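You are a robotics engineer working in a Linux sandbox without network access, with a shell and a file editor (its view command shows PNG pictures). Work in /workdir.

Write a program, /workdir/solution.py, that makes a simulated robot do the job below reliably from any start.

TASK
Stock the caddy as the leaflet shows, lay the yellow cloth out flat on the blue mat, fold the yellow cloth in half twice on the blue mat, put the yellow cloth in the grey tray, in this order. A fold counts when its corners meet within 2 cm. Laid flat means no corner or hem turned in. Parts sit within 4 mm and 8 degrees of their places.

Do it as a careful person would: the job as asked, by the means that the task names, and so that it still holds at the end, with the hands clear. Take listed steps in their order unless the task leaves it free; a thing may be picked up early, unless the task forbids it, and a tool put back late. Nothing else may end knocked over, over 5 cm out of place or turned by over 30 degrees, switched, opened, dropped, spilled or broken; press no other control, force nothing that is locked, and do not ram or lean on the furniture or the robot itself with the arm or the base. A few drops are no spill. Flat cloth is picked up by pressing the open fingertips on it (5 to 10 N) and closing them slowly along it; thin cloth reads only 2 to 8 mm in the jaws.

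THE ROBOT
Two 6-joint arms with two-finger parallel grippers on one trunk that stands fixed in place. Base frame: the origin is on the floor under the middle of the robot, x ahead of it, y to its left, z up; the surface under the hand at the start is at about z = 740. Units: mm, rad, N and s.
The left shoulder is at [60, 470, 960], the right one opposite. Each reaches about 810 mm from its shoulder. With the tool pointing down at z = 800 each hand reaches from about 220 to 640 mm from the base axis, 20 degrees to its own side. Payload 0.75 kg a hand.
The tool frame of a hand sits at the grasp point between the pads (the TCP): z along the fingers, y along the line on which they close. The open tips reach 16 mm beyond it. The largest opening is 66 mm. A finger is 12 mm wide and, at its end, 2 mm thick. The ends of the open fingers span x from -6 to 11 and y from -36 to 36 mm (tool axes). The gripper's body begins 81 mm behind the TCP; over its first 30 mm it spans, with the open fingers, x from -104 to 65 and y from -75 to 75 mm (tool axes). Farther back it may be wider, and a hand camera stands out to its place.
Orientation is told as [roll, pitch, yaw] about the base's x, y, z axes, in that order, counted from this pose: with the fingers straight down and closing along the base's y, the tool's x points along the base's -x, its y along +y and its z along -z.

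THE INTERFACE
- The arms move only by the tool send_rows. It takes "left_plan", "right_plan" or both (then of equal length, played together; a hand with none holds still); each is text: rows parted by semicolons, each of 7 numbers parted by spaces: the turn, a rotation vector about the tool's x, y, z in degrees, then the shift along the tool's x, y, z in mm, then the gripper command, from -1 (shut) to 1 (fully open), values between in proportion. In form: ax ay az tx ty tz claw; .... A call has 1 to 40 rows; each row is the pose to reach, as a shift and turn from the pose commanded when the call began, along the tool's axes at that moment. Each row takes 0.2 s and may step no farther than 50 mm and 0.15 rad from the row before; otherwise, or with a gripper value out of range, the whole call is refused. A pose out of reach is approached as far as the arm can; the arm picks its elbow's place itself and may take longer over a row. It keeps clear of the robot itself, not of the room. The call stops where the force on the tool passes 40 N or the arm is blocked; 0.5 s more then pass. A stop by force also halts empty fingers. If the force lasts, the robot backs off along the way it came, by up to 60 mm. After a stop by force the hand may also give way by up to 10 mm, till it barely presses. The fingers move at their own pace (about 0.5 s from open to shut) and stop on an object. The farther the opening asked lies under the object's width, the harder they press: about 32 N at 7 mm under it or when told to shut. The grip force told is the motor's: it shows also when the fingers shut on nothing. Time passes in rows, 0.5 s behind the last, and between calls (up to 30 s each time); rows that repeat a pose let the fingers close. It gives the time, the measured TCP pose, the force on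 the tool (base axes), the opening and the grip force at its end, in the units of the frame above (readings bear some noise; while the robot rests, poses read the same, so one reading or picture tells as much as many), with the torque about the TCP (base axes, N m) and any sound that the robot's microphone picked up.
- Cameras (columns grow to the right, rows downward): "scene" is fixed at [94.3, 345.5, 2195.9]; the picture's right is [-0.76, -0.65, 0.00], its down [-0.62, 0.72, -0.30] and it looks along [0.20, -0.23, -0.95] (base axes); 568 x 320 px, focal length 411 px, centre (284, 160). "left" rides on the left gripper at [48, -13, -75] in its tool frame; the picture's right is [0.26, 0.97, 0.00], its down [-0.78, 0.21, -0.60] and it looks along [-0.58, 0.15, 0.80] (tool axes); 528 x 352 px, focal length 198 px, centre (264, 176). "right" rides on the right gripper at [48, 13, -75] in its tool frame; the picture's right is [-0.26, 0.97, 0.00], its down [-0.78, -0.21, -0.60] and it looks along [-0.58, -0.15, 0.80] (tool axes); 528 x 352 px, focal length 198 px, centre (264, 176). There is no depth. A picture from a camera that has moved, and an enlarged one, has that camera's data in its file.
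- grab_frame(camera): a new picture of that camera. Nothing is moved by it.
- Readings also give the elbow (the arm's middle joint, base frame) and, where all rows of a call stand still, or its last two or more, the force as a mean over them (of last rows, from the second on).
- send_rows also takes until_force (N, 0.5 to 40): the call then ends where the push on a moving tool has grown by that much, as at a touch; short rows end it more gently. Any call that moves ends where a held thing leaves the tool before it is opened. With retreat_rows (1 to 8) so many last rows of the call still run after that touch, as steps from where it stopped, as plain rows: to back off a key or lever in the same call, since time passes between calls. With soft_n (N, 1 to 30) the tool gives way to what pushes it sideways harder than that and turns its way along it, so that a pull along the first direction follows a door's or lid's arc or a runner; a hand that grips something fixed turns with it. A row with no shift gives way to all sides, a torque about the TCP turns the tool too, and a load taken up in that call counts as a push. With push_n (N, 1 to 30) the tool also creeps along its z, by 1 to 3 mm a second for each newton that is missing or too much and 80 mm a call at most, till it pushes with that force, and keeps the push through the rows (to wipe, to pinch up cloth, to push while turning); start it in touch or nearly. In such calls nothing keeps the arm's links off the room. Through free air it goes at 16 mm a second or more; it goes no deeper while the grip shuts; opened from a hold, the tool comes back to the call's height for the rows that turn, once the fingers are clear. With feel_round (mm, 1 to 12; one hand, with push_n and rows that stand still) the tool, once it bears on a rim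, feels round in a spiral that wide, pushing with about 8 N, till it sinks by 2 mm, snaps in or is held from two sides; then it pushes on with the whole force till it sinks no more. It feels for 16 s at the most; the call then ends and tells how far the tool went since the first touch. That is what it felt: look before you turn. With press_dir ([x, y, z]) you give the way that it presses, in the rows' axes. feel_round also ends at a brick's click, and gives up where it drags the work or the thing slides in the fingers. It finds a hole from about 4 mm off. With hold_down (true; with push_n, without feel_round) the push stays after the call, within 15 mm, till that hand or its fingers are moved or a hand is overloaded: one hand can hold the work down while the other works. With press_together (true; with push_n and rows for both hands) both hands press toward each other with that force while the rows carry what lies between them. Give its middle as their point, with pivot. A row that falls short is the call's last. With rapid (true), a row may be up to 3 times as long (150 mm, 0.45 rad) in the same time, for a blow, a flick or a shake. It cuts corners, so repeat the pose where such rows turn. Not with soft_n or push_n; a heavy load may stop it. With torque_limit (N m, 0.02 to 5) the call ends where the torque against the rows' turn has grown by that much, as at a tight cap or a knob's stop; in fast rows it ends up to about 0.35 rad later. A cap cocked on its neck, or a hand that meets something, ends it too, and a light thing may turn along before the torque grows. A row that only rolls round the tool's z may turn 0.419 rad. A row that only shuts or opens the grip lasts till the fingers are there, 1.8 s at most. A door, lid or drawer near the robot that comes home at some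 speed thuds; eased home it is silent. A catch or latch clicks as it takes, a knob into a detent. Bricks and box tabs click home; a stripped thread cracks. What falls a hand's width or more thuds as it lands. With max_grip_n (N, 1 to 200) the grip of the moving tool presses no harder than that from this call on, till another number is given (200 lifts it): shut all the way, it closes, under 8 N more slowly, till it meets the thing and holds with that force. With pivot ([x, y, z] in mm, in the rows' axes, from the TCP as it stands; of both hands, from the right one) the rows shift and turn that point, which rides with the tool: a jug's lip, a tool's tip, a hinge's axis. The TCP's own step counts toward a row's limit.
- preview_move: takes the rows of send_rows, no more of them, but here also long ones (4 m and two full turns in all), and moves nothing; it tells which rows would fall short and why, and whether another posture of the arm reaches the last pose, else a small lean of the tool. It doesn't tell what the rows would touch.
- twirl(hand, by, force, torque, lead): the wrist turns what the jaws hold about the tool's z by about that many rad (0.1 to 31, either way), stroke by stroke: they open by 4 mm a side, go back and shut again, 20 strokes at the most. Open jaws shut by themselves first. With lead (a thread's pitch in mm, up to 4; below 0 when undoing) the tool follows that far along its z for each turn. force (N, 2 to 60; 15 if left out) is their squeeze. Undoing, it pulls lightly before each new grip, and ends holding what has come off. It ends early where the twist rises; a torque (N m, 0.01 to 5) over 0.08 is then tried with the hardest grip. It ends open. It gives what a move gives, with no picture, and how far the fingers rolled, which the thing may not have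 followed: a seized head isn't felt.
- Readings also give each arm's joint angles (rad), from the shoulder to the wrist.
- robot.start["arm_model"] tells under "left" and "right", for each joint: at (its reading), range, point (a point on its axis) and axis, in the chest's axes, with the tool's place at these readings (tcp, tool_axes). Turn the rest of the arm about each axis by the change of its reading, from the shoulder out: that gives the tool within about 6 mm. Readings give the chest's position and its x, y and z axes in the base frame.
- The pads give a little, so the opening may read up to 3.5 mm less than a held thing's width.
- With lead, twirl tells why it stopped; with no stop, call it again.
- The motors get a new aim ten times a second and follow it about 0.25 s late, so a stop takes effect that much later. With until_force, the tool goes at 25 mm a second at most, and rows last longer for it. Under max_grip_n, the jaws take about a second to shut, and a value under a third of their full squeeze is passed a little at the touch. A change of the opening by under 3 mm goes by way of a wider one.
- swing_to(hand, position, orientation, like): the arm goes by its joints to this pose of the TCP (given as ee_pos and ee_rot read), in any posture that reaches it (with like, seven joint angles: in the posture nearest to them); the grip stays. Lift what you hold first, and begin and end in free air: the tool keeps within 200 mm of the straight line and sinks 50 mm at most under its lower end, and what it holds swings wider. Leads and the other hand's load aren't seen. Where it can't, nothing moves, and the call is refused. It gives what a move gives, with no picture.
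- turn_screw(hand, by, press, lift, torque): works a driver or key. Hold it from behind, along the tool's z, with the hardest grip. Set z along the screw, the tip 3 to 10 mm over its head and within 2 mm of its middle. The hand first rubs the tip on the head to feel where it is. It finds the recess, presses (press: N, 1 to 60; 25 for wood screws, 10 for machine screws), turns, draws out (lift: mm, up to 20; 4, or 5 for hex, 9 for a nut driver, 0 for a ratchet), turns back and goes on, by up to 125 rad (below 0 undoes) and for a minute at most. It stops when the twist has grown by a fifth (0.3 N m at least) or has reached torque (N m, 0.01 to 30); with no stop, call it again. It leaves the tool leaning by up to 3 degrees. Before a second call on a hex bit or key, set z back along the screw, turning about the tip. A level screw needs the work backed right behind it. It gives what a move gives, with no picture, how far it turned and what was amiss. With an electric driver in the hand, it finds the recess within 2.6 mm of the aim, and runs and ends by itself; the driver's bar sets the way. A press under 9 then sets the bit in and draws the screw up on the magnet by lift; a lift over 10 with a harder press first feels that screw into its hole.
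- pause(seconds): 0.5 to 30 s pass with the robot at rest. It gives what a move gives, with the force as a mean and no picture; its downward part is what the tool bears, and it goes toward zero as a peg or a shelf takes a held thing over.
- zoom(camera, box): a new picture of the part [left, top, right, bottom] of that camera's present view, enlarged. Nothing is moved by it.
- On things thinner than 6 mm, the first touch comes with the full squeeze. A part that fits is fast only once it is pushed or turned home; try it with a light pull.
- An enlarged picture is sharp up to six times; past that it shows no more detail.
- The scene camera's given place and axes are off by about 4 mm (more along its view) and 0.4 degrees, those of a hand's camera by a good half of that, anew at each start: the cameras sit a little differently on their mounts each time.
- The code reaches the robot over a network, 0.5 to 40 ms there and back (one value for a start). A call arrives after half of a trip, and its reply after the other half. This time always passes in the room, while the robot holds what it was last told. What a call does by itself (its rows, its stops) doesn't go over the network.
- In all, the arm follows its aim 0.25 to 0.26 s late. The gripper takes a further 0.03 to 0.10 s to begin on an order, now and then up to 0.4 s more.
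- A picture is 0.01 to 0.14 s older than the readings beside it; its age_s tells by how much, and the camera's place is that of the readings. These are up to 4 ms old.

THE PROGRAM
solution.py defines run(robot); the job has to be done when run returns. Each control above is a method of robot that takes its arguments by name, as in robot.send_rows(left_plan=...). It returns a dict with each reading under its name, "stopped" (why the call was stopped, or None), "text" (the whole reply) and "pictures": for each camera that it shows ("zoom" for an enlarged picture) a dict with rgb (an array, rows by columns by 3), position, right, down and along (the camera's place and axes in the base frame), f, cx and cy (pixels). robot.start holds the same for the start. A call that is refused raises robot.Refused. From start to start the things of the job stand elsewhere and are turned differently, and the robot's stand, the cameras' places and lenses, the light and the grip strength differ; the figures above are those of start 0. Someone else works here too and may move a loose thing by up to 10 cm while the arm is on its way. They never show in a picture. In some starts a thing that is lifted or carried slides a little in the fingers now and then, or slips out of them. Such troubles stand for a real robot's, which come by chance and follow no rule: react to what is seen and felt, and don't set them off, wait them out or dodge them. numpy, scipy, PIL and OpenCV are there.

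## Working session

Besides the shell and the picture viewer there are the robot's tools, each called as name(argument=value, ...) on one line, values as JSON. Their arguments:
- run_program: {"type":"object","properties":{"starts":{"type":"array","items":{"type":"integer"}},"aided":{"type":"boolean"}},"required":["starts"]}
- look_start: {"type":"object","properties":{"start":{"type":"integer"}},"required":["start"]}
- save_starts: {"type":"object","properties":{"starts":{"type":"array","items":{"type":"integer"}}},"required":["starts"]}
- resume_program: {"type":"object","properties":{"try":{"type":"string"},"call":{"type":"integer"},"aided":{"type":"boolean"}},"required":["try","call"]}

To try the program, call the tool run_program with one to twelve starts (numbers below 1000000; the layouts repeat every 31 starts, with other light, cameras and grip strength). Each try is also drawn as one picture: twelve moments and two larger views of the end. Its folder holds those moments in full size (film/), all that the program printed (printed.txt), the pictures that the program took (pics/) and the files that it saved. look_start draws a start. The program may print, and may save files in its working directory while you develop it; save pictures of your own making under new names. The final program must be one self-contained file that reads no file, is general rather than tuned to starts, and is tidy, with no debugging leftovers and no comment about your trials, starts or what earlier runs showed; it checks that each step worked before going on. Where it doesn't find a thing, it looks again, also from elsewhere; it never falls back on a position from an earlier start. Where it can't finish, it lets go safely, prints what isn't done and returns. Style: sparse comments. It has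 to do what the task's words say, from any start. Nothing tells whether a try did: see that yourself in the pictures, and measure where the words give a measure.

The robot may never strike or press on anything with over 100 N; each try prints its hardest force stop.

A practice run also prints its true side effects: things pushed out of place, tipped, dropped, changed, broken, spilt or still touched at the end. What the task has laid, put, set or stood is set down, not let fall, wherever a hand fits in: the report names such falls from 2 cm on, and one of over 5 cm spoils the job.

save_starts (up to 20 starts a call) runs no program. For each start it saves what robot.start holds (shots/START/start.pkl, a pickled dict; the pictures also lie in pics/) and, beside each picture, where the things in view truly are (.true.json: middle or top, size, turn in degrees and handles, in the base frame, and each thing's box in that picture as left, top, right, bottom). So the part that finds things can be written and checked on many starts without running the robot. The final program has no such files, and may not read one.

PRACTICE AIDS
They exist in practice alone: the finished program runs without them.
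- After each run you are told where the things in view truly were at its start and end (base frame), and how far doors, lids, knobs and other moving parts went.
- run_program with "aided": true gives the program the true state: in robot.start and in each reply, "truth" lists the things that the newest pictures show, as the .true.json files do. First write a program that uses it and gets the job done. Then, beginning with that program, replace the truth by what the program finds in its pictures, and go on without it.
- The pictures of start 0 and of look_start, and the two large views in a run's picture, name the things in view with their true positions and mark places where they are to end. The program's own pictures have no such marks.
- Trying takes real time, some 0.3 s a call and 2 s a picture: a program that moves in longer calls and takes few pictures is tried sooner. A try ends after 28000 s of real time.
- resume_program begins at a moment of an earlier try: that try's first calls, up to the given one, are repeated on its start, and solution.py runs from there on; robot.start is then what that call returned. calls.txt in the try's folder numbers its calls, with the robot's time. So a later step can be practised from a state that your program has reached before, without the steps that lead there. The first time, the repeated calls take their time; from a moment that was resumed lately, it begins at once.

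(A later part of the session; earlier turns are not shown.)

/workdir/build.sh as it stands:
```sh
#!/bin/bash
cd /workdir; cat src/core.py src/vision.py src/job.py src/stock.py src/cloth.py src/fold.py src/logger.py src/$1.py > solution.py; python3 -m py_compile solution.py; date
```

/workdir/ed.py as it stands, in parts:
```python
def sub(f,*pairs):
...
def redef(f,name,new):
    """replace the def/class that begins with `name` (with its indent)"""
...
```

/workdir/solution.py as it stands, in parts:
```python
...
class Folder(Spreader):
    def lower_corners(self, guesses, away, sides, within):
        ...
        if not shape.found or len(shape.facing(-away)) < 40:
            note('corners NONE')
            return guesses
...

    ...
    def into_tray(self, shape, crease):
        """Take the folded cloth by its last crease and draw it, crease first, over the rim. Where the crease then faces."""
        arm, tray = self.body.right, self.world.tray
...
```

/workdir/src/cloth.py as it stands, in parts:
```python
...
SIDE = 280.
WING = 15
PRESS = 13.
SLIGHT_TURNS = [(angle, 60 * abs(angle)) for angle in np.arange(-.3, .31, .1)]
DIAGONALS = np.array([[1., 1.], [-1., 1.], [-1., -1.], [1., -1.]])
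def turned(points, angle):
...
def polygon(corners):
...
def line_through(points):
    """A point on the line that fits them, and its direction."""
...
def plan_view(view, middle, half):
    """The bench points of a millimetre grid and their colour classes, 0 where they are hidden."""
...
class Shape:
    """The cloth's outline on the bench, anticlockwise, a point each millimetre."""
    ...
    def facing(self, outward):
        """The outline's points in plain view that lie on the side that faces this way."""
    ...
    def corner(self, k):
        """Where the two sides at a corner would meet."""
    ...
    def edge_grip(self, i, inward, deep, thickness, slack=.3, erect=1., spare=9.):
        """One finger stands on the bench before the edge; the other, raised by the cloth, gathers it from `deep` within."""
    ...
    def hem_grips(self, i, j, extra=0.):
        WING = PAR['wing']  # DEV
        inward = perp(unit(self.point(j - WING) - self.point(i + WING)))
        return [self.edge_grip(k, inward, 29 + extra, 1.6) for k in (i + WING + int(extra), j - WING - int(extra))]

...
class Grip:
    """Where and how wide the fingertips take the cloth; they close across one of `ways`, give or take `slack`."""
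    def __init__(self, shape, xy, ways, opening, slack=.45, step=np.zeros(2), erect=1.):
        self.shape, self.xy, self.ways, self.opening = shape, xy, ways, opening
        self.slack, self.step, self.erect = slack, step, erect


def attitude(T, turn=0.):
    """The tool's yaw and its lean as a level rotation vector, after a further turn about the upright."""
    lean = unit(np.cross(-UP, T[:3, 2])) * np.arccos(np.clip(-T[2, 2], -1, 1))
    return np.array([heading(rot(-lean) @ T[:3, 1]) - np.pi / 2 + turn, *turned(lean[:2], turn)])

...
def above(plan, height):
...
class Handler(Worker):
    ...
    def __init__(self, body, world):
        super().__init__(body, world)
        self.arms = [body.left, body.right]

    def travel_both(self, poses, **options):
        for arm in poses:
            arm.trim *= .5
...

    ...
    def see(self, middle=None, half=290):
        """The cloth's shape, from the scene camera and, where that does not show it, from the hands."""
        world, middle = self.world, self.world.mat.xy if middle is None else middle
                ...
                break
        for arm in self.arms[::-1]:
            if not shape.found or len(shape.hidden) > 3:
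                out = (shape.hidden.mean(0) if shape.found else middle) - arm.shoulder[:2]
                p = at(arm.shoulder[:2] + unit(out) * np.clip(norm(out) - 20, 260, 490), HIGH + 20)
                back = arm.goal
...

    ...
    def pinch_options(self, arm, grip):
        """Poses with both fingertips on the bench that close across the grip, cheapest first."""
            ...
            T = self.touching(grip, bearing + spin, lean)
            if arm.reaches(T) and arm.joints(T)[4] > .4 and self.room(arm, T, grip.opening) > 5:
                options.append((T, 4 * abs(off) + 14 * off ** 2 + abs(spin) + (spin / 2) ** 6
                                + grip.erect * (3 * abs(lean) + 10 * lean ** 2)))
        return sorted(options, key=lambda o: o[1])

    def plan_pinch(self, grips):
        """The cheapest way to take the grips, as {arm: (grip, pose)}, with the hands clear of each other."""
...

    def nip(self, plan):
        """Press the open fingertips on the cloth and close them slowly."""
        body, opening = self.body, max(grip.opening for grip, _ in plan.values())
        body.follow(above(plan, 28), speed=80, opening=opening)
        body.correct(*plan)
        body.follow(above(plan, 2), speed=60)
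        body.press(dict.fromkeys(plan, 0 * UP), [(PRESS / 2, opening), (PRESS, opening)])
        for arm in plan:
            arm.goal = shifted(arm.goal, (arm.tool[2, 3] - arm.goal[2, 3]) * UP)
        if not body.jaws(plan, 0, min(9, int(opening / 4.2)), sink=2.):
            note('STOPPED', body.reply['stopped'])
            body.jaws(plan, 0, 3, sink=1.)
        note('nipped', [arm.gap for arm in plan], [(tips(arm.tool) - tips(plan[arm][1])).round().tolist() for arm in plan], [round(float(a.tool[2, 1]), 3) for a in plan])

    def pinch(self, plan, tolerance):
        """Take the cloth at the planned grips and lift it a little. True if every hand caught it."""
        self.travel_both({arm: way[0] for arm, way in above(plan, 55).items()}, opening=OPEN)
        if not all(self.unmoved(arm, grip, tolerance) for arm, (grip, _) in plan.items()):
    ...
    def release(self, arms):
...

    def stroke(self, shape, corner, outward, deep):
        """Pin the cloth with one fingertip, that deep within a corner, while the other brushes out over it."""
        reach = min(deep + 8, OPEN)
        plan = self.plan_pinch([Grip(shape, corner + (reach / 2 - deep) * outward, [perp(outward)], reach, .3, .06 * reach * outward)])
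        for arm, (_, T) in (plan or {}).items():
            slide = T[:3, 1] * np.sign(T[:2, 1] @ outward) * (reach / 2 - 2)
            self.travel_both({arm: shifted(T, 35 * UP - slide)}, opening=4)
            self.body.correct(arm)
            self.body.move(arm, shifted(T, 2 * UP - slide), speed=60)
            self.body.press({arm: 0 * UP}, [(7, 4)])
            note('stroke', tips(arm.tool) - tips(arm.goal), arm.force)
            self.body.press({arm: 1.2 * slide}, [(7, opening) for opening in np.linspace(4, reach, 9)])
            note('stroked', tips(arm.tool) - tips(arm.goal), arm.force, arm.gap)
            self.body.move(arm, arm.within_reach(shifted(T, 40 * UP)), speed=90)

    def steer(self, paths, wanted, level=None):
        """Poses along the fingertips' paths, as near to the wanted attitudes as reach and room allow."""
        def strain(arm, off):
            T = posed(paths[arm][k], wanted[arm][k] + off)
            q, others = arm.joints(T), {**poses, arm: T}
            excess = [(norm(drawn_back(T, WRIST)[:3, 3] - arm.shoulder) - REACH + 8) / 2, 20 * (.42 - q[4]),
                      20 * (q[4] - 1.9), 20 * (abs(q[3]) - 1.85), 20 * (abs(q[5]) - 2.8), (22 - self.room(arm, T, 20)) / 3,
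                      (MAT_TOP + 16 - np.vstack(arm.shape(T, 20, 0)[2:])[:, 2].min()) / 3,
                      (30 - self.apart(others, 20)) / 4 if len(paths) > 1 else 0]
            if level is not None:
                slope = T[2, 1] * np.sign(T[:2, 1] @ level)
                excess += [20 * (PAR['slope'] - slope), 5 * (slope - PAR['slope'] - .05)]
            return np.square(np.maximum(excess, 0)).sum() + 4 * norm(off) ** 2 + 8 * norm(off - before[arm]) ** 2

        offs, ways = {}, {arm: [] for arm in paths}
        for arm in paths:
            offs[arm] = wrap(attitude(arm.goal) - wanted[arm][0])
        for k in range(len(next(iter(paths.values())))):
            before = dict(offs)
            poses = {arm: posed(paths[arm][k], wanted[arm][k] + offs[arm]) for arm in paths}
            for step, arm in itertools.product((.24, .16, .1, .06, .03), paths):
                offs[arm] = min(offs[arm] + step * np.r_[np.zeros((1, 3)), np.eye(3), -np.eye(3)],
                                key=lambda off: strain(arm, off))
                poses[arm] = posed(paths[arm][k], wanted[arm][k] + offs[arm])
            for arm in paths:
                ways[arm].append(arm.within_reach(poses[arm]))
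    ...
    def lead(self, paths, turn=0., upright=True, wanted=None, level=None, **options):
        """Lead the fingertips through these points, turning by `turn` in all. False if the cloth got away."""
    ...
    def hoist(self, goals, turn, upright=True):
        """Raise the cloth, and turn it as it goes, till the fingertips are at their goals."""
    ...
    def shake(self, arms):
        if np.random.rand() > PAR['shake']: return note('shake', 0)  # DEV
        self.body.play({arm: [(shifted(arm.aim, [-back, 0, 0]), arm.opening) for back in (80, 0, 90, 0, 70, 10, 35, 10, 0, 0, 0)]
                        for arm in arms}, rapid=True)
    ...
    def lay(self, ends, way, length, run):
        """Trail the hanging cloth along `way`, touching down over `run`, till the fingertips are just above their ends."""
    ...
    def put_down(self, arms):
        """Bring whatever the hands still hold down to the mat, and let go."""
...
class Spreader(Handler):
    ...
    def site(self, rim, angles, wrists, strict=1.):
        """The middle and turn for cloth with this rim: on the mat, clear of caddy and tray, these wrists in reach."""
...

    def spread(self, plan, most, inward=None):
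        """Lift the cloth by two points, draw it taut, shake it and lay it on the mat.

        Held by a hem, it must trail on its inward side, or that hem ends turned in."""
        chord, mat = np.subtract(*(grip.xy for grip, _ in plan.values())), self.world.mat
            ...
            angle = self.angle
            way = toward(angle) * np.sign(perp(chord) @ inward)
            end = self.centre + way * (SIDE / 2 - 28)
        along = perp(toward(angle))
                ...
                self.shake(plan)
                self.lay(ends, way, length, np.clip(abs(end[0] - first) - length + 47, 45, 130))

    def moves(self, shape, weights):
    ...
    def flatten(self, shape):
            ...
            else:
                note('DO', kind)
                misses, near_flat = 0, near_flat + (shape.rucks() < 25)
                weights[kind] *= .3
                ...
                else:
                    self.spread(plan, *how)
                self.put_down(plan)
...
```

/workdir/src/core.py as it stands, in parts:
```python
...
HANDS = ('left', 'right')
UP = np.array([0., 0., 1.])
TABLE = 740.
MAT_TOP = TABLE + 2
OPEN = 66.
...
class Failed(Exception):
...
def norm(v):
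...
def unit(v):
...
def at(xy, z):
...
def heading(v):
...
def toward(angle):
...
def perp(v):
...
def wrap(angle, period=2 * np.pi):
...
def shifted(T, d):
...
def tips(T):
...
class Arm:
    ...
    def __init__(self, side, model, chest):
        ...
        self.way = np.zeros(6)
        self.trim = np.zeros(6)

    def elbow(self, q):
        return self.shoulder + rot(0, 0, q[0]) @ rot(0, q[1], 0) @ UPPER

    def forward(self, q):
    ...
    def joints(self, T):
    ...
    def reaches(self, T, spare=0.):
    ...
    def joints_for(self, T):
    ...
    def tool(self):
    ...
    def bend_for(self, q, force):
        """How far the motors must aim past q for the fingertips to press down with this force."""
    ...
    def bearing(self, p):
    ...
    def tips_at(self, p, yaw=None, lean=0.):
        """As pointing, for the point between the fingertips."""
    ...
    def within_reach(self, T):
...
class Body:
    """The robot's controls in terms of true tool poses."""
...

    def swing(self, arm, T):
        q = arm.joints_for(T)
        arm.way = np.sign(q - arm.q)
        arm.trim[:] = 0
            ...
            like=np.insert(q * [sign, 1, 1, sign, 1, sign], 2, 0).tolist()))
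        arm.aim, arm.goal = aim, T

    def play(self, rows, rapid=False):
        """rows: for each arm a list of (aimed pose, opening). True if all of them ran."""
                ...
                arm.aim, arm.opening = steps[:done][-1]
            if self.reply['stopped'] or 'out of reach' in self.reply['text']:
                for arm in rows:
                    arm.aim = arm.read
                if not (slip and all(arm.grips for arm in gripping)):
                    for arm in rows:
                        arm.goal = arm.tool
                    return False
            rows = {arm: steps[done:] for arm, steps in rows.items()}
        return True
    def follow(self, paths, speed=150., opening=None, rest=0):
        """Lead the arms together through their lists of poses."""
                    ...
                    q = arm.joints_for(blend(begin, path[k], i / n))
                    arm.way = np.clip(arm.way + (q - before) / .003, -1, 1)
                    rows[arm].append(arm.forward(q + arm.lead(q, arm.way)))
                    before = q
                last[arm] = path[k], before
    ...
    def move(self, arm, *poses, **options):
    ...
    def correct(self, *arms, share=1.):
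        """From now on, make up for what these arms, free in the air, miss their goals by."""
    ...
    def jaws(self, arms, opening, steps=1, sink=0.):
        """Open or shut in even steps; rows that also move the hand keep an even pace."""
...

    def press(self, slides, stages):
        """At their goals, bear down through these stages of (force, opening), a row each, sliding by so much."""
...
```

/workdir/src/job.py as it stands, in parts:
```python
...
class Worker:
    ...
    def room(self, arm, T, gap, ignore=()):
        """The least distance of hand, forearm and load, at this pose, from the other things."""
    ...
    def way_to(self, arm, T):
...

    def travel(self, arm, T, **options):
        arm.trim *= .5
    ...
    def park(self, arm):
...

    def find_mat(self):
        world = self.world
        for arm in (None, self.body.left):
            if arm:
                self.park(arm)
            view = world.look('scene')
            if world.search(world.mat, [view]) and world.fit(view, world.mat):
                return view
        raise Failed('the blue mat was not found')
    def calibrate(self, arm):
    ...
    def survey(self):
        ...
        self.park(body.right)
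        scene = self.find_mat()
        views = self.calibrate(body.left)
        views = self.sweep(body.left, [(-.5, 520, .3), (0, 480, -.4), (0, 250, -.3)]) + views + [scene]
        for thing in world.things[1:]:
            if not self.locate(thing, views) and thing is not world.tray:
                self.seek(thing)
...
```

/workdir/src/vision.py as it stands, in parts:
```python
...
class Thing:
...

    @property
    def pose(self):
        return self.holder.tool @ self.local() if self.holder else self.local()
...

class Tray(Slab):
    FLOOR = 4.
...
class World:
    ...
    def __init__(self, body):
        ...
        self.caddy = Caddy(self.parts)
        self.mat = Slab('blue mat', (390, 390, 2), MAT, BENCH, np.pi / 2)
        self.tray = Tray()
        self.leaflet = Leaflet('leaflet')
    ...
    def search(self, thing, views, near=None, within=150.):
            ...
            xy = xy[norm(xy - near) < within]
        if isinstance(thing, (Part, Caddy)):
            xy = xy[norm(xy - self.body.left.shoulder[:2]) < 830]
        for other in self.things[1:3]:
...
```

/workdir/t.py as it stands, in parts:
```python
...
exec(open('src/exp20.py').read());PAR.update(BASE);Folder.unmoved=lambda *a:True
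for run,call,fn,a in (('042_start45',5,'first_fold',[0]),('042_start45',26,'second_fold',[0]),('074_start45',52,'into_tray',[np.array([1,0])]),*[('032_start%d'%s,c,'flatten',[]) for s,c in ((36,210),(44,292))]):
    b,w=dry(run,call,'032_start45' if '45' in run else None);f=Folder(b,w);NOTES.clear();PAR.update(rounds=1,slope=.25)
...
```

```bash
cd /workdir && cp src/cloth.py src/cloth_079.py && cp src/fold.py src/fold_079.py && cat > /tmp/e.py <<'E'
import sys;sys.path.insert(0,'/workdir')
from ed import *
sub('core','''        self.trim = np.zeros(6)

    def elbow''','''        self.trim = np.zeros(6)
        self.adrift = False

    def elbow''',
'''        arm.aim, arm.goal = aim, T
''','''        arm.aim, arm.goal, arm.adrift = aim, T, False
''',
'''    def swing(self, arm, T):
''','''    def swing(self, arm, T):
        """Go by the joints, which also tells anew what pose is commanded."""
''',
'''            if self.reply['stopped'] or 'out of reach' in self.reply['text']:
                for arm in rows:
                    arm.aim = arm.read
                if not (slip and all(arm.grips for arm in gripping)):
                    for arm in rows:
                        arm.goal = arm.tool
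                    return False
''','''                if self.reply['stopped'] or arm.side + ' hand out of reach' in self.reply['text']:
                    arm.aim, arm.adrift = arm.read, True
            short = max(map(float, re.findall(r'short by ([\\d.]+) mm', self.reply['text'])), default=0)
            if short > 25 or self.reply['stopped'] and not (slip and all(arm.grips for arm in gripping)):
                for arm in rows:
                    arm.goal = arm.tool
                return False
''')
redef('core','    def press','''
    def press(self, stages):
        """stages: for each arm a list of (pose, downward force, opening), a row each."""
        rows = {arm: [] for arm in stages}
        for arm, steps in stages.items():
            before = arm.joints_for(arm.goal)
            for arm.goal, force, opening in steps:
                q = arm.joints_for(arm.goal)
                rows[arm].append((arm.aim_for(q, before, force), opening))
                before = q
        return self.play(rows)
''')
sub('core','''                    arm.way = np.clip(arm.way + (q - before) / .003, -1, 1)
                    rows[arm].append(arm.forward(q + arm.lead(q, arm.way)))
''','''                    rows[arm].append(arm.aim_for(q, before))
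''','''    @property
    def grips''','''    def aim_for(self, q, before, force=0.):
        self.way = np.clip(self.way + (q - before) / .003, -1, 1)
        return self.forward(q + self.lead(q, self.way) + (self.bend_for(q, force) if force else 0))

    @property
    def grips''')
redef('job','    def travel(','''
    def travel_all(self, poses, **options):
        for arm in poses:
            arm.trim *= .5
        self.body.follow({arm: self.way_to(arm, T) for arm, T in poses.items()}, **{'speed': 230., **options})
        for arm in poses:
            if arm.adrift and arm.goal[2, 3] > TABLE + 150:
                self.body.swing(arm, arm.goal)

    def travel(self, arm, T, **options):
        self.travel_all({arm: T}, rest=1, **options)
''')
redef('job','    def find_mat','''
    def find_mat(self):
        mat = self.world.mat
        if not (self.locate(mat, [self.world.look('scene')])
                or any(self.locate(mat, self.sweep(self.body.left, [station])[:1])
                       for station in ((-.9, 500, 0), (-.7, 420, .8), (-1.1, 420, -.8)))):
            raise Failed('the blue mat was not found')
''')
sub('job','''        scene = self.find_mat()
        views = self.calibrate(body.left)
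        views = self.sweep(body.left, [(-.5, 520, .3), (0, 480, -.4), (0, 250, -.3)]) + views + [scene]
''','''        self.find_mat()
        views = self.calibrate(body.left)
        views = self.sweep(body.left, [(-.5, 520, .3), (0, 480, -.4), (0, 250, -.3)]) + views + [world.look('scene')]
        world.fit(views[-1], world.mat)
''')
sub('vision','''        self.mat = Slab('blue mat', (390, 390, 2), MAT, BENCH, np.pi / 2)
''','''        self.mat = Mat()
''','''class Tray(Slab):''','''class Mat(Slab):
    slack = (18, 18, .01, 1e-4, 1e-4, .07)

    def __init__(self):
        super().__init__('blue mat', (390, 390, 2), MAT, BENCH, np.pi / 2)


class Tray(Slab):''','''        if isinstance(thing, (Part, Caddy)):
''','''        if isinstance(thing, Slab):
            xy = xy[xy[:, 0] > PLINTH[0] + thing.half.min()]
        if isinstance(thing, (Part, Caddy)):
''')
s=open('/workdir/src/cloth.py').read().replace('travel_both','travel_all');open('/workdir/src/cloth.py','w').write(s)
redef('cloth','    def travel_all','')
sub('cloth','''        self.arms = [body.left, body.right]


''','''        self.arms = [body.left, body.right]

''','''        for arm in self.arms[::-1]:
            if not shape.found or len(shape.hidden) > 3:
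                out = (shape.hidden.mean(0) if shape.found else middle) - arm.shoulder[:2]
''','''        if unit(views[0].pose()[:3, 3] - at(middle, TABLE))[2] < .6:
            views = []
        for arm in self.arms[::-1]:
            if not (views and shape.found) or len(shape.hidden) > 3:
                out = ((shape.hidden.mean(0) if views else shape.middle) if shape.found else middle) - arm.shoulder[:2]
''','''and, where that does not show it, from the hands."""''','''and, where that does not show it from above, from the hands."""''',
'''            if arm.reaches(T) and arm.joints(T)[4] > .4 and self.room(arm, T, grip.opening) > 5:
                options.append((T, 4 * abs(off) + 14 * off ** 2 + abs(spin) + (spin / 2) ** 6
''','''            room = arm.reaches(T) and arm.joints(T)[4] > .4 and self.room(arm, T, grip.opening)
            if room > 5:
                options.append((T, 4 * abs(off) + 14 * off ** 2 + abs(spin) + (spin / 2) ** 6 + max(22 - room, 0) / 4
''','''        self.slack, self.step, self.erect = slack, step, erect
''','''        self.slack, self.step, self.erect = slack, step, erect

    @property
    def slide(self):
        """How the hand moves as it shuts. On several layers the inner finger stays put, lest it draw the top one."""
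        return at(unit(self.step) * self.opening / 2, 0) if norm(self.step) > 2 else -2 * UP
''',"excess += [20 * (PAR['slope'] - slope), 5 * (slope - PAR['slope'] - .05)]","excess += [-20 * slope, 5 * (slope - .05)]",
"        WING = PAR['wing']  # DEV\n","","WING = 15","WING = 22",
"        if np.random.rand() > PAR['shake']: return note('shake', 0)  # DEV\n","")
redef('cloth','    def nip','''
    def nip(self, plan):
        """Press the open fingertips on the cloth and close them slowly."""
        body, opening = self.body, max(grip.opening for grip, _ in plan.values())
        body.follow(above(plan, 28), speed=80, opening=opening)
        body.correct(*plan)
        body.follow(above(plan, 2), speed=60)
        body.press({arm: [(arm.goal, force, opening) for force in (PRESS / 2, PRESS, PRESS)] for arm in plan})
        shares = [*np.linspace(0, 1, min(10, int(opening / 3.7)))[1:], 1]
        if not body.press({arm: [(shifted(arm.goal, t * grip.slide), PRESS, (1 - t) * opening) for t in shares]
                           for arm, (grip, _) in plan.items()}):
            note('STOPPED', body.reply['stopped'])
            body.jaws(plan, 0, 3, sink=1.)
        for arm in plan:
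            arm.goal = shifted(arm.goal, (arm.tool[2, 3] - arm.goal[2, 3]) * UP)
        note('nipped', [arm.gap for arm in plan], [(tips(arm.tool) - tips(plan[arm][1])).round().tolist() for arm in plan], [a.force.round().tolist() for a in plan])
''')
redef('cloth','    def stroke','''
    def stroke(self, shape, corner, outward, deep):
        """Pin the cloth with one fingertip, that deep within a corner, while the other brushes out over it."""
        reach = min(deep + 8, OPEN)
        plan = self.plan_pinch([Grip(shape, corner + (reach / 2 - deep) * outward, [perp(outward)], reach, .3, .06 * reach * outward)])
        for arm, (_, T) in (plan or {}).items():
            slide = T[:3, 1] * np.sign(T[:2, 1] @ outward) * (reach / 2 - 2)
            self.travel_all({arm: shifted(T, 35 * UP - slide)}, opening=4)
            self.body.correct(arm)
            self.body.move(arm, shifted(T, 2 * UP - slide), speed=60)
            self.body.press({arm: [(shifted(arm.goal, 1.2 * t * slide), 7, 4 + t * (reach - 4))
                                   for t in np.clip(np.arange(-3, 10) / 8, 0, 1)]})
            note('stroked', tips(arm.tool) - tips(arm.goal), arm.force, arm.gap)
            self.body.move(arm, arm.within_reach(shifted(T, 40 * UP)), speed=90)

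    def trace(self, spots, way, rows):
        """Lead the fingertips through rows of (ahead of their spots, apart, height, downward force, opening)."""
        middle = np.mean(list(spots.values()), 0)
        paths = {arm: [at(p + row[0] * way + row[1] * unit(p - middle), MAT_TOP + row[2]) for row in rows]
                 for arm, p in spots.items()}
        ways = self.steer(paths, {arm: [attitude(arm.goal)] * len(rows) for arm in spots}, way)
        if not self.body.press({arm: [(T, *row[3:]) for T, row in zip(ways[arm], rows)] for arm in spots}):
            note('STOPPED trace', self.body.reply['stopped'])
            self.body.follow({arm: [arm.within_reach(shifted(arm.goal, 30 * UP))] for arm in spots}, speed=90)

    def settle(self, arms, way, ahead, hooked, thickness=2.):
        """Let go of a hem that is to lie that far ahead along `way`, and press flat what the jaws have raised.

        A hem that is hooked back over the cloth is brushed forward first."""
        spots, run = {arm: tips(arm.goal)[:2] for arm in arms}, 28 * hooked
        if hooked:
            self.body.jaws(arms, 10)
            self.trace(spots, way, [(t * (ahead + 6), 0, 25 - 5 * t, 0, min(26, 10 + 40 * t)) for t in np.arange(1, 7) / 6]
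                       + [(ahead + 8, 0, z, 0, 26) for z in (20, 35, 52)])
        else:
            self.release(arms)
        state(self.world, arms, 'let go')  # DEV
        for within, apart in ((28, 0), (13, 8)):
            self.trace(spots, way, [(ahead - within - back * run, apart, z, force, 4) for back, z, force in (
                (.5, 50, 0), (1, 46, 0), (1, 32, 0), (.5, 20, 0), (0, 10, 0), (0, thickness, 5), (0, thickness, 10),
                (0, thickness, 10), (0, 20, 0), (0, 45, 0))])
            state(self.world, arms, 'dabbed')  # DEV
''')
sub('cloth','''    def spread(self, plan, most, inward=None):''','''    def spread(self, plan, most, inward, overturn):''',
'''        Held by a hem, it must trail on its inward side, or that hem ends turned in."""''',
'''        Held by a hem it trails on its inward side or, to bring tucks out from under it, on the other."""''',
'''np.sign(perp(chord) @ inward)
''','''np.sign(perp(chord) @ inward) * (-1 if overturn else 1)
''','''                self.lay(ends, way, length, np.clip(abs(end[0] - first) - length + 47, 45, 130))
''','''                if self.lay(ends, way, length, np.clip(abs(end[0] - first) - length + 47, 45, 130)) and not most:
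                    self.settle(plan, way, 24, overturn)
''','''                note('DO', kind)
''','''                overturn = kind == 'hem' and not how[0] and np.random.rand() < .6
                note('DO', kind + 'F' * int(overturn) + 'n' * int(how[0] > 0))
''','self.spread(plan, *how)','self.spread(plan, *how, overturn)')
E
python3 /tmp/e.py && cat > src/fold.py <<'E'


# ---------------------------------------------------------------- folding

HALF = 141.


class Flap:
    """The held half of a fold, with the corners it is to land on and the wings that the jaws leave beside them.

    Both are told for the left hand first. `away` points from the corners to the crease."""

    def __init__(self, arms, corners, wings, away, share):
        self.arms, self.corners, self.wings, self.away, self.share = arms, np.array(corners), wings, away, share
        self.span = norm(np.subtract(*(tips(arm.goal)[:2] for arm in arms)))

    def paths(self, *track):
        """The fingertips' points for a track of (distance from the corners, height)."""
        chord = self.corners[0] - self.corners[1]
        across, spare = unit(chord), norm(chord) - self.span - sum(self.wings)
        away = perp(across) * np.sign(perp(across) @ self.away)
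        right = self.corners[1] + (self.wings[1] + self.share * spare) * across
        return {arm: [at(right + s * across + on * away, MAT_TOP + z) for on, z in track]
                for arm, s in zip(self.arms, (self.span, 0))}


class Folder(Spreader):

    def sight_corners(self, flap, within):
        """See where the corners of the half that lies on the mat are, by what all three cameras show of its edges."""
        away, middle = flap.away, flap.corners.mean(0) + HALF / 2 * flap.away
        views = [self.world.zoom('scene', at(middle, TABLE) + ring(12) * 220)] + [self.world.look(h) for h in HANDS]
        shape = Shape(views, middle, 220)
        show(self, shape, True)  # DEV
        if not shape.found or len(shape.facing(-away)) < 40:
            note('corners NONE')
            return
        point, across = line_through(shape.facing(-away))
        places, misses = (flap.corners - point) @ across, {}
        for k, side in enumerate(unit(flap.corners - flap.corners[::-1])):
            edge = shape.facing(side) - point
            edge = edge[abs(edge @ away - 45) < 40]
            if len(edge) > 15:
                misses[k] = np.median(edge[(edge @ away).argsort()[:45]] @ across) - places[k]
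        usual = np.mean(list(misses.values()) or 0)
        seen = point + np.outer(places + [misses.get(k, usual) for k in (0, 1)], across)
        note('corners', seen.round().tolist(), 'guess', flap.corners.round(), len(shape.facing(-away)), list(misses))
        if norm(seen - flap.corners).max() < within:
            flap.corners = seen

    def land(self, flap, lag, within, upright):
        """Cloth that is lowered while it is carried on as far stays where it lands, and ends `lag` beyond that slope's foot."""
        for heights, within in (([80], within), ([50, 25], 22)):
            state(self.world, self.arms, 'mid')  # DEV
            self.body.correct(*self.arms, share=.6)
            self.sight_corners(flap, within)
            if not self.lead(flap.paths(*((z + lag, z) for z in heights)), upright=upright, level=-flap.away, speed=80):
                return False
        state(self.world, self.arms, 'end'); keep(end=([a.tool for a in self.arms], flap.away, flap.corners, dict(PAR)))  # DEV
        return True

    @staticmethod
    def wings(shape, plan):
        return np.array([abs(grip.ways[0] @ (shape.corner(k) - grip.xy)) for k, (grip, _) in zip((1, 2), plan.values())])

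    def first_fold(self, shape, extra):
        """Hang the cloth by its near hem, trail its lower half to the left and lay the held half back on it."""
        plan = self.plan_pinch(shape.hem_grips(*shape.ends[1:3], extra))
        if not (plan and self.pinch(plan, 9 + 2 * extra)):
            return
        state(self.world, plan, 'up')  # DEV
        middle, angle = self.site(polygon(DIAGONALS * [HALF, SIDE + 20] / 2), [(np.pi / 2 + a, c) for a, c in SLIGHT_TURNS],
                                  [[(-40, 175), (50, -120)], [(70, -130), (-50, 185)]])
        away, length, lag = toward(angle), SIDE - 28, PAR['lag1'] + .8 * extra
        corners = [middle - HALF / 2 * away + s * SIDE / 2 * perp(away) for s in (1, -1)]
        flap = Flap(self.arms, corners, self.wings(shape, plan) + [3, -3], away, .5)
        turn = wrap(heading(perp(away)) - heading(np.subtract(*(grip.xy for grip, _ in plan.values()))))
        if (self.hoist(dict.fromkeys(plan, at(middle - (25 + HALF / 2) * away, MAT_TOP + length + 28)), turn)
                and self.lead(flap.paths((-17, length + 12), (55, length - 28), (110, length - 80), (160, 130), (HALF, 111)), speed=100)
                and self.land(flap, lag, 90, True)):
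            self.settle(plan, -away, 25 + lag, False, 3.5)
        self.put_down(plan)

    def has_both_layers(self, way):
        """A lower layer that is not caught either props the jaws open or stays lying behind the fingertips."""
        arm = self.body.right
        xy, classes = plan_view(self.world.look(arm.side), tips(arm.tool)[:2] - 23 * way, 14)
        behind = classes[abs((tips(arm.tool)[:2] - xy) @ way - 23) < 4]
        note('layers', arm.gap, (behind == YELLOW).sum(), (behind > 0).sum(), len(behind))
        return arm.gap < 5.6 and (behind == YELLOW).sum() <= .5 * (behind > 0).sum()

    def second_fold(self, shape, extra):
        """Take both layers at the strip's near end and turn them over onto its far end."""
        way, lag = unit([1, -1, -1, 1] @ shape.quad), PAR['lag2'] + .8 * extra
        plan = self.plan_pinch([shape.edge_grip(shape.ends[1] + 16, way, 31 + extra, 2.2, .15, 2),
                                shape.edge_grip(shape.ends[2] - 18, way, 31 + extra, 2.2, .15, 3)])
        if not (plan and self.pinch(plan, 9 + 2 * extra)):
            return
        state(self.world, plan, 'up'); note('gaps', [a.gap for a in plan])  # DEV
        flap = Flap(self.arms, [shape.corner(0), shape.corner(3)], self.wings(shape, plan), -way, 0)
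        if not self.has_both_layers(way):
            note('PUT BACK')
            self.settle(plan, -way, 31 + extra, False, 3.5)
        elif (self.lead(flap.paths((222, 46), (186, 80), (150, 112), (131, 119)), upright=False, speed=100)
              and self.land(flap, lag, 35, False)):
            self.settle(plan, way, 25 + lag, True, 6.5)
        self.put_down(plan)

    def into_tray(self, shape, crease):
        """Take the folded cloth by its last crease and draw it, crease first, over the rim. Where the crease then faces."""
        arm, tray = self.body.right, self.world.tray
        outward, way = (max((toward(angle + k * np.pi / 2) for k in range(4)), key=lambda d: d @ aim)
                        for angle, aim in ((shape.angle, crease), (tray.yaw, tray.xy - self.world.mat.xy)))
        i = (unit(shape.points - shape.middle) @ outward).argmax()
        grip, turn = shape.edge_grip(i, -outward, 32, 2.2, .15, spare=14), wrap(heading(way) - heading(outward))
        spins = [(wrap(attitude(T)[0] - arm.bearing(grip.xy)), T) for T, _ in self.pinch_options(arm, grip)]
        options = [T for spin, T in spins if abs(spin + turn + arm.bearing(grip.xy) - arm.bearing(tray.xy)) < 2.3]
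        if not options or not self.pinch({arm: (grip, options[0])}, 16):
            return crease
        state(self.world, [arm], 'up')  # DEV
        reach, yaw = tips(arm.goal)[:2] - shape.middle, attitude(arm.goal)[0]
        gate = tray.xy - np.clip((tray.xy - shape.middle) @ way, 0, 215) * way
        ahead, left = turned(reach, turn), norm(tray.xy - gate)
        if self.lead({arm: [at(shape.middle + t * (gate - shape.middle) + turned(reach, t * turn), MAT_TOP + 18 + 16 * t ** 3)
                            for t in np.arange(1, 9) / 8]}, turn, speed=90):
            state(self.world, [arm], 'gate')  # DEV
            self.lead({arm: [at(tray.xy + ahead + (6 - share * left) * way, MAT_TOP + z)
                             for share, z in ((.85, 50), (.4, 50), (.2, 38), (0, 20))]}, speed=70)
        state(self.world, [arm], 'laid')  # DEV
        crease = turned(outward, attitude(arm.goal)[0] - yaw)
        self.release([arm])
        return crease
E
cat > src/exp24.py <<'E'
BASE=dict(rounds=13,lag1=2,lag2=10)
def closeups(f,s,ks,tag):
    a=f.body.right
    for k in ks:
        p=s.quad[k];p=at(p-toward(a.bearing(p))*85,MAT_TOP+55)
        f.travel(a,a.tips_at(p),opening=OPEN);f.world.zoom('right',at(s.quad[k],MAT_TOP+10)+ring(8)*60);keep(close=tag)
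@logged
def run(robot):
    PAR.update(BASE);np.random.seed(int(abs(robot.start['left_ee_pos'][0]*977+robot.start['right_ee_pos'][1]*131)));ch=np.random.choice
    b=Body(robot);w=World(b);k=Stocker(b,w)
    k.survey()
    for p in w.parts:
        note('==',p.name,b.reply['time_s']);k.stock(p)
    k.park(b.left);k.calibrate(b.right);k.seek(w.tray);dump(w)
    f=Folder(b,w);s=f.see(w.mat.xy+[100,-200],380)
    note('===== flatten',b.reply['time_s'])
    s=f.flatten(s);rep(w,s,'flat')
    for fn,tag,a,ks in ((f.first_fold,'fold1',250,[3]),(f.second_fold,'fold2',185,[3])):
        for extra in (0,5,9):
            fn(s,extra);s=f.see();rep(w,s,tag)
            if s.area<a*a: break
        closeups(f,s,ks,tag)
    f.into_tray(s,np.array([-1,0]));s=f.see(w.tray.xy+[0,100]);rep(w,s,'tray');note('in',w.tray.beyond(s.points).max(),s.middle-w.tray.xy)
E
sed -i "s/exp20/exp24/; s/np.array(\[1,0\])/np.array([-1,0])/" t.py && time python3 t.py && ./build.sh exp24
```

```text
---
042_start45
first_fold
[0] plan 18.52 [('left', [249.0, 84.0], 17, 33, 38), ('right', [269.0, -153.0], 17, 22, 38)]
[0] corners [[261.0, -178.0], [522.0, -147.0]] guess [[ 269. -110.] [ 549. -110.]] 263 [0, 1]
[0] corners [[263.0, -171.0], [524.0, -156.0]] guess [[ 261. -178.] [ 522. -147.]] 83 [0]
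---
042_start45
second_fold
[0] plan 17.93 [('left', [281.0, 29.0], 0, 23, 40), ('right', [276.0, -72.0], 8, 6, 40)]
[0] corners [[551.0, 22.0], [543.0, -110.0]] guess [[ 553.   26.] [ 542. -117.]] 128 [0, 1]
[0] corners [[548.0, 22.0], [538.0, -110.0]] guess [[ 551.   22.] [ 543. -110.]] 129 [0, 1]
---
074_start45
into_tray
---
032_start36
flatten
[0] flaw 199.10 [ 99. 275.  57. 262.] [ 1.  8. 31. 31.] over 56.96 [ 12. -92.]
[0] plan 10.32 [('left', [393.0, 29.0], -88, 0, 30), ('right', [491.0, -221.0], -17, 22, 30)]
---
032_start44
flatten
[0] flaw 151.47 [  4. 399.   4. 398.] [59. 59. 59. 59.] over 19.82 [90. 26.]
[0] plan 5.40 [('left', [589.0, 228.0], 0, 11, 30), ('right', [447.0, 49.0], -88, 22, 30)]
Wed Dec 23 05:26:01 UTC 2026
real	0m16.963s
user	0m17.042s
sys	0m0.124s
```

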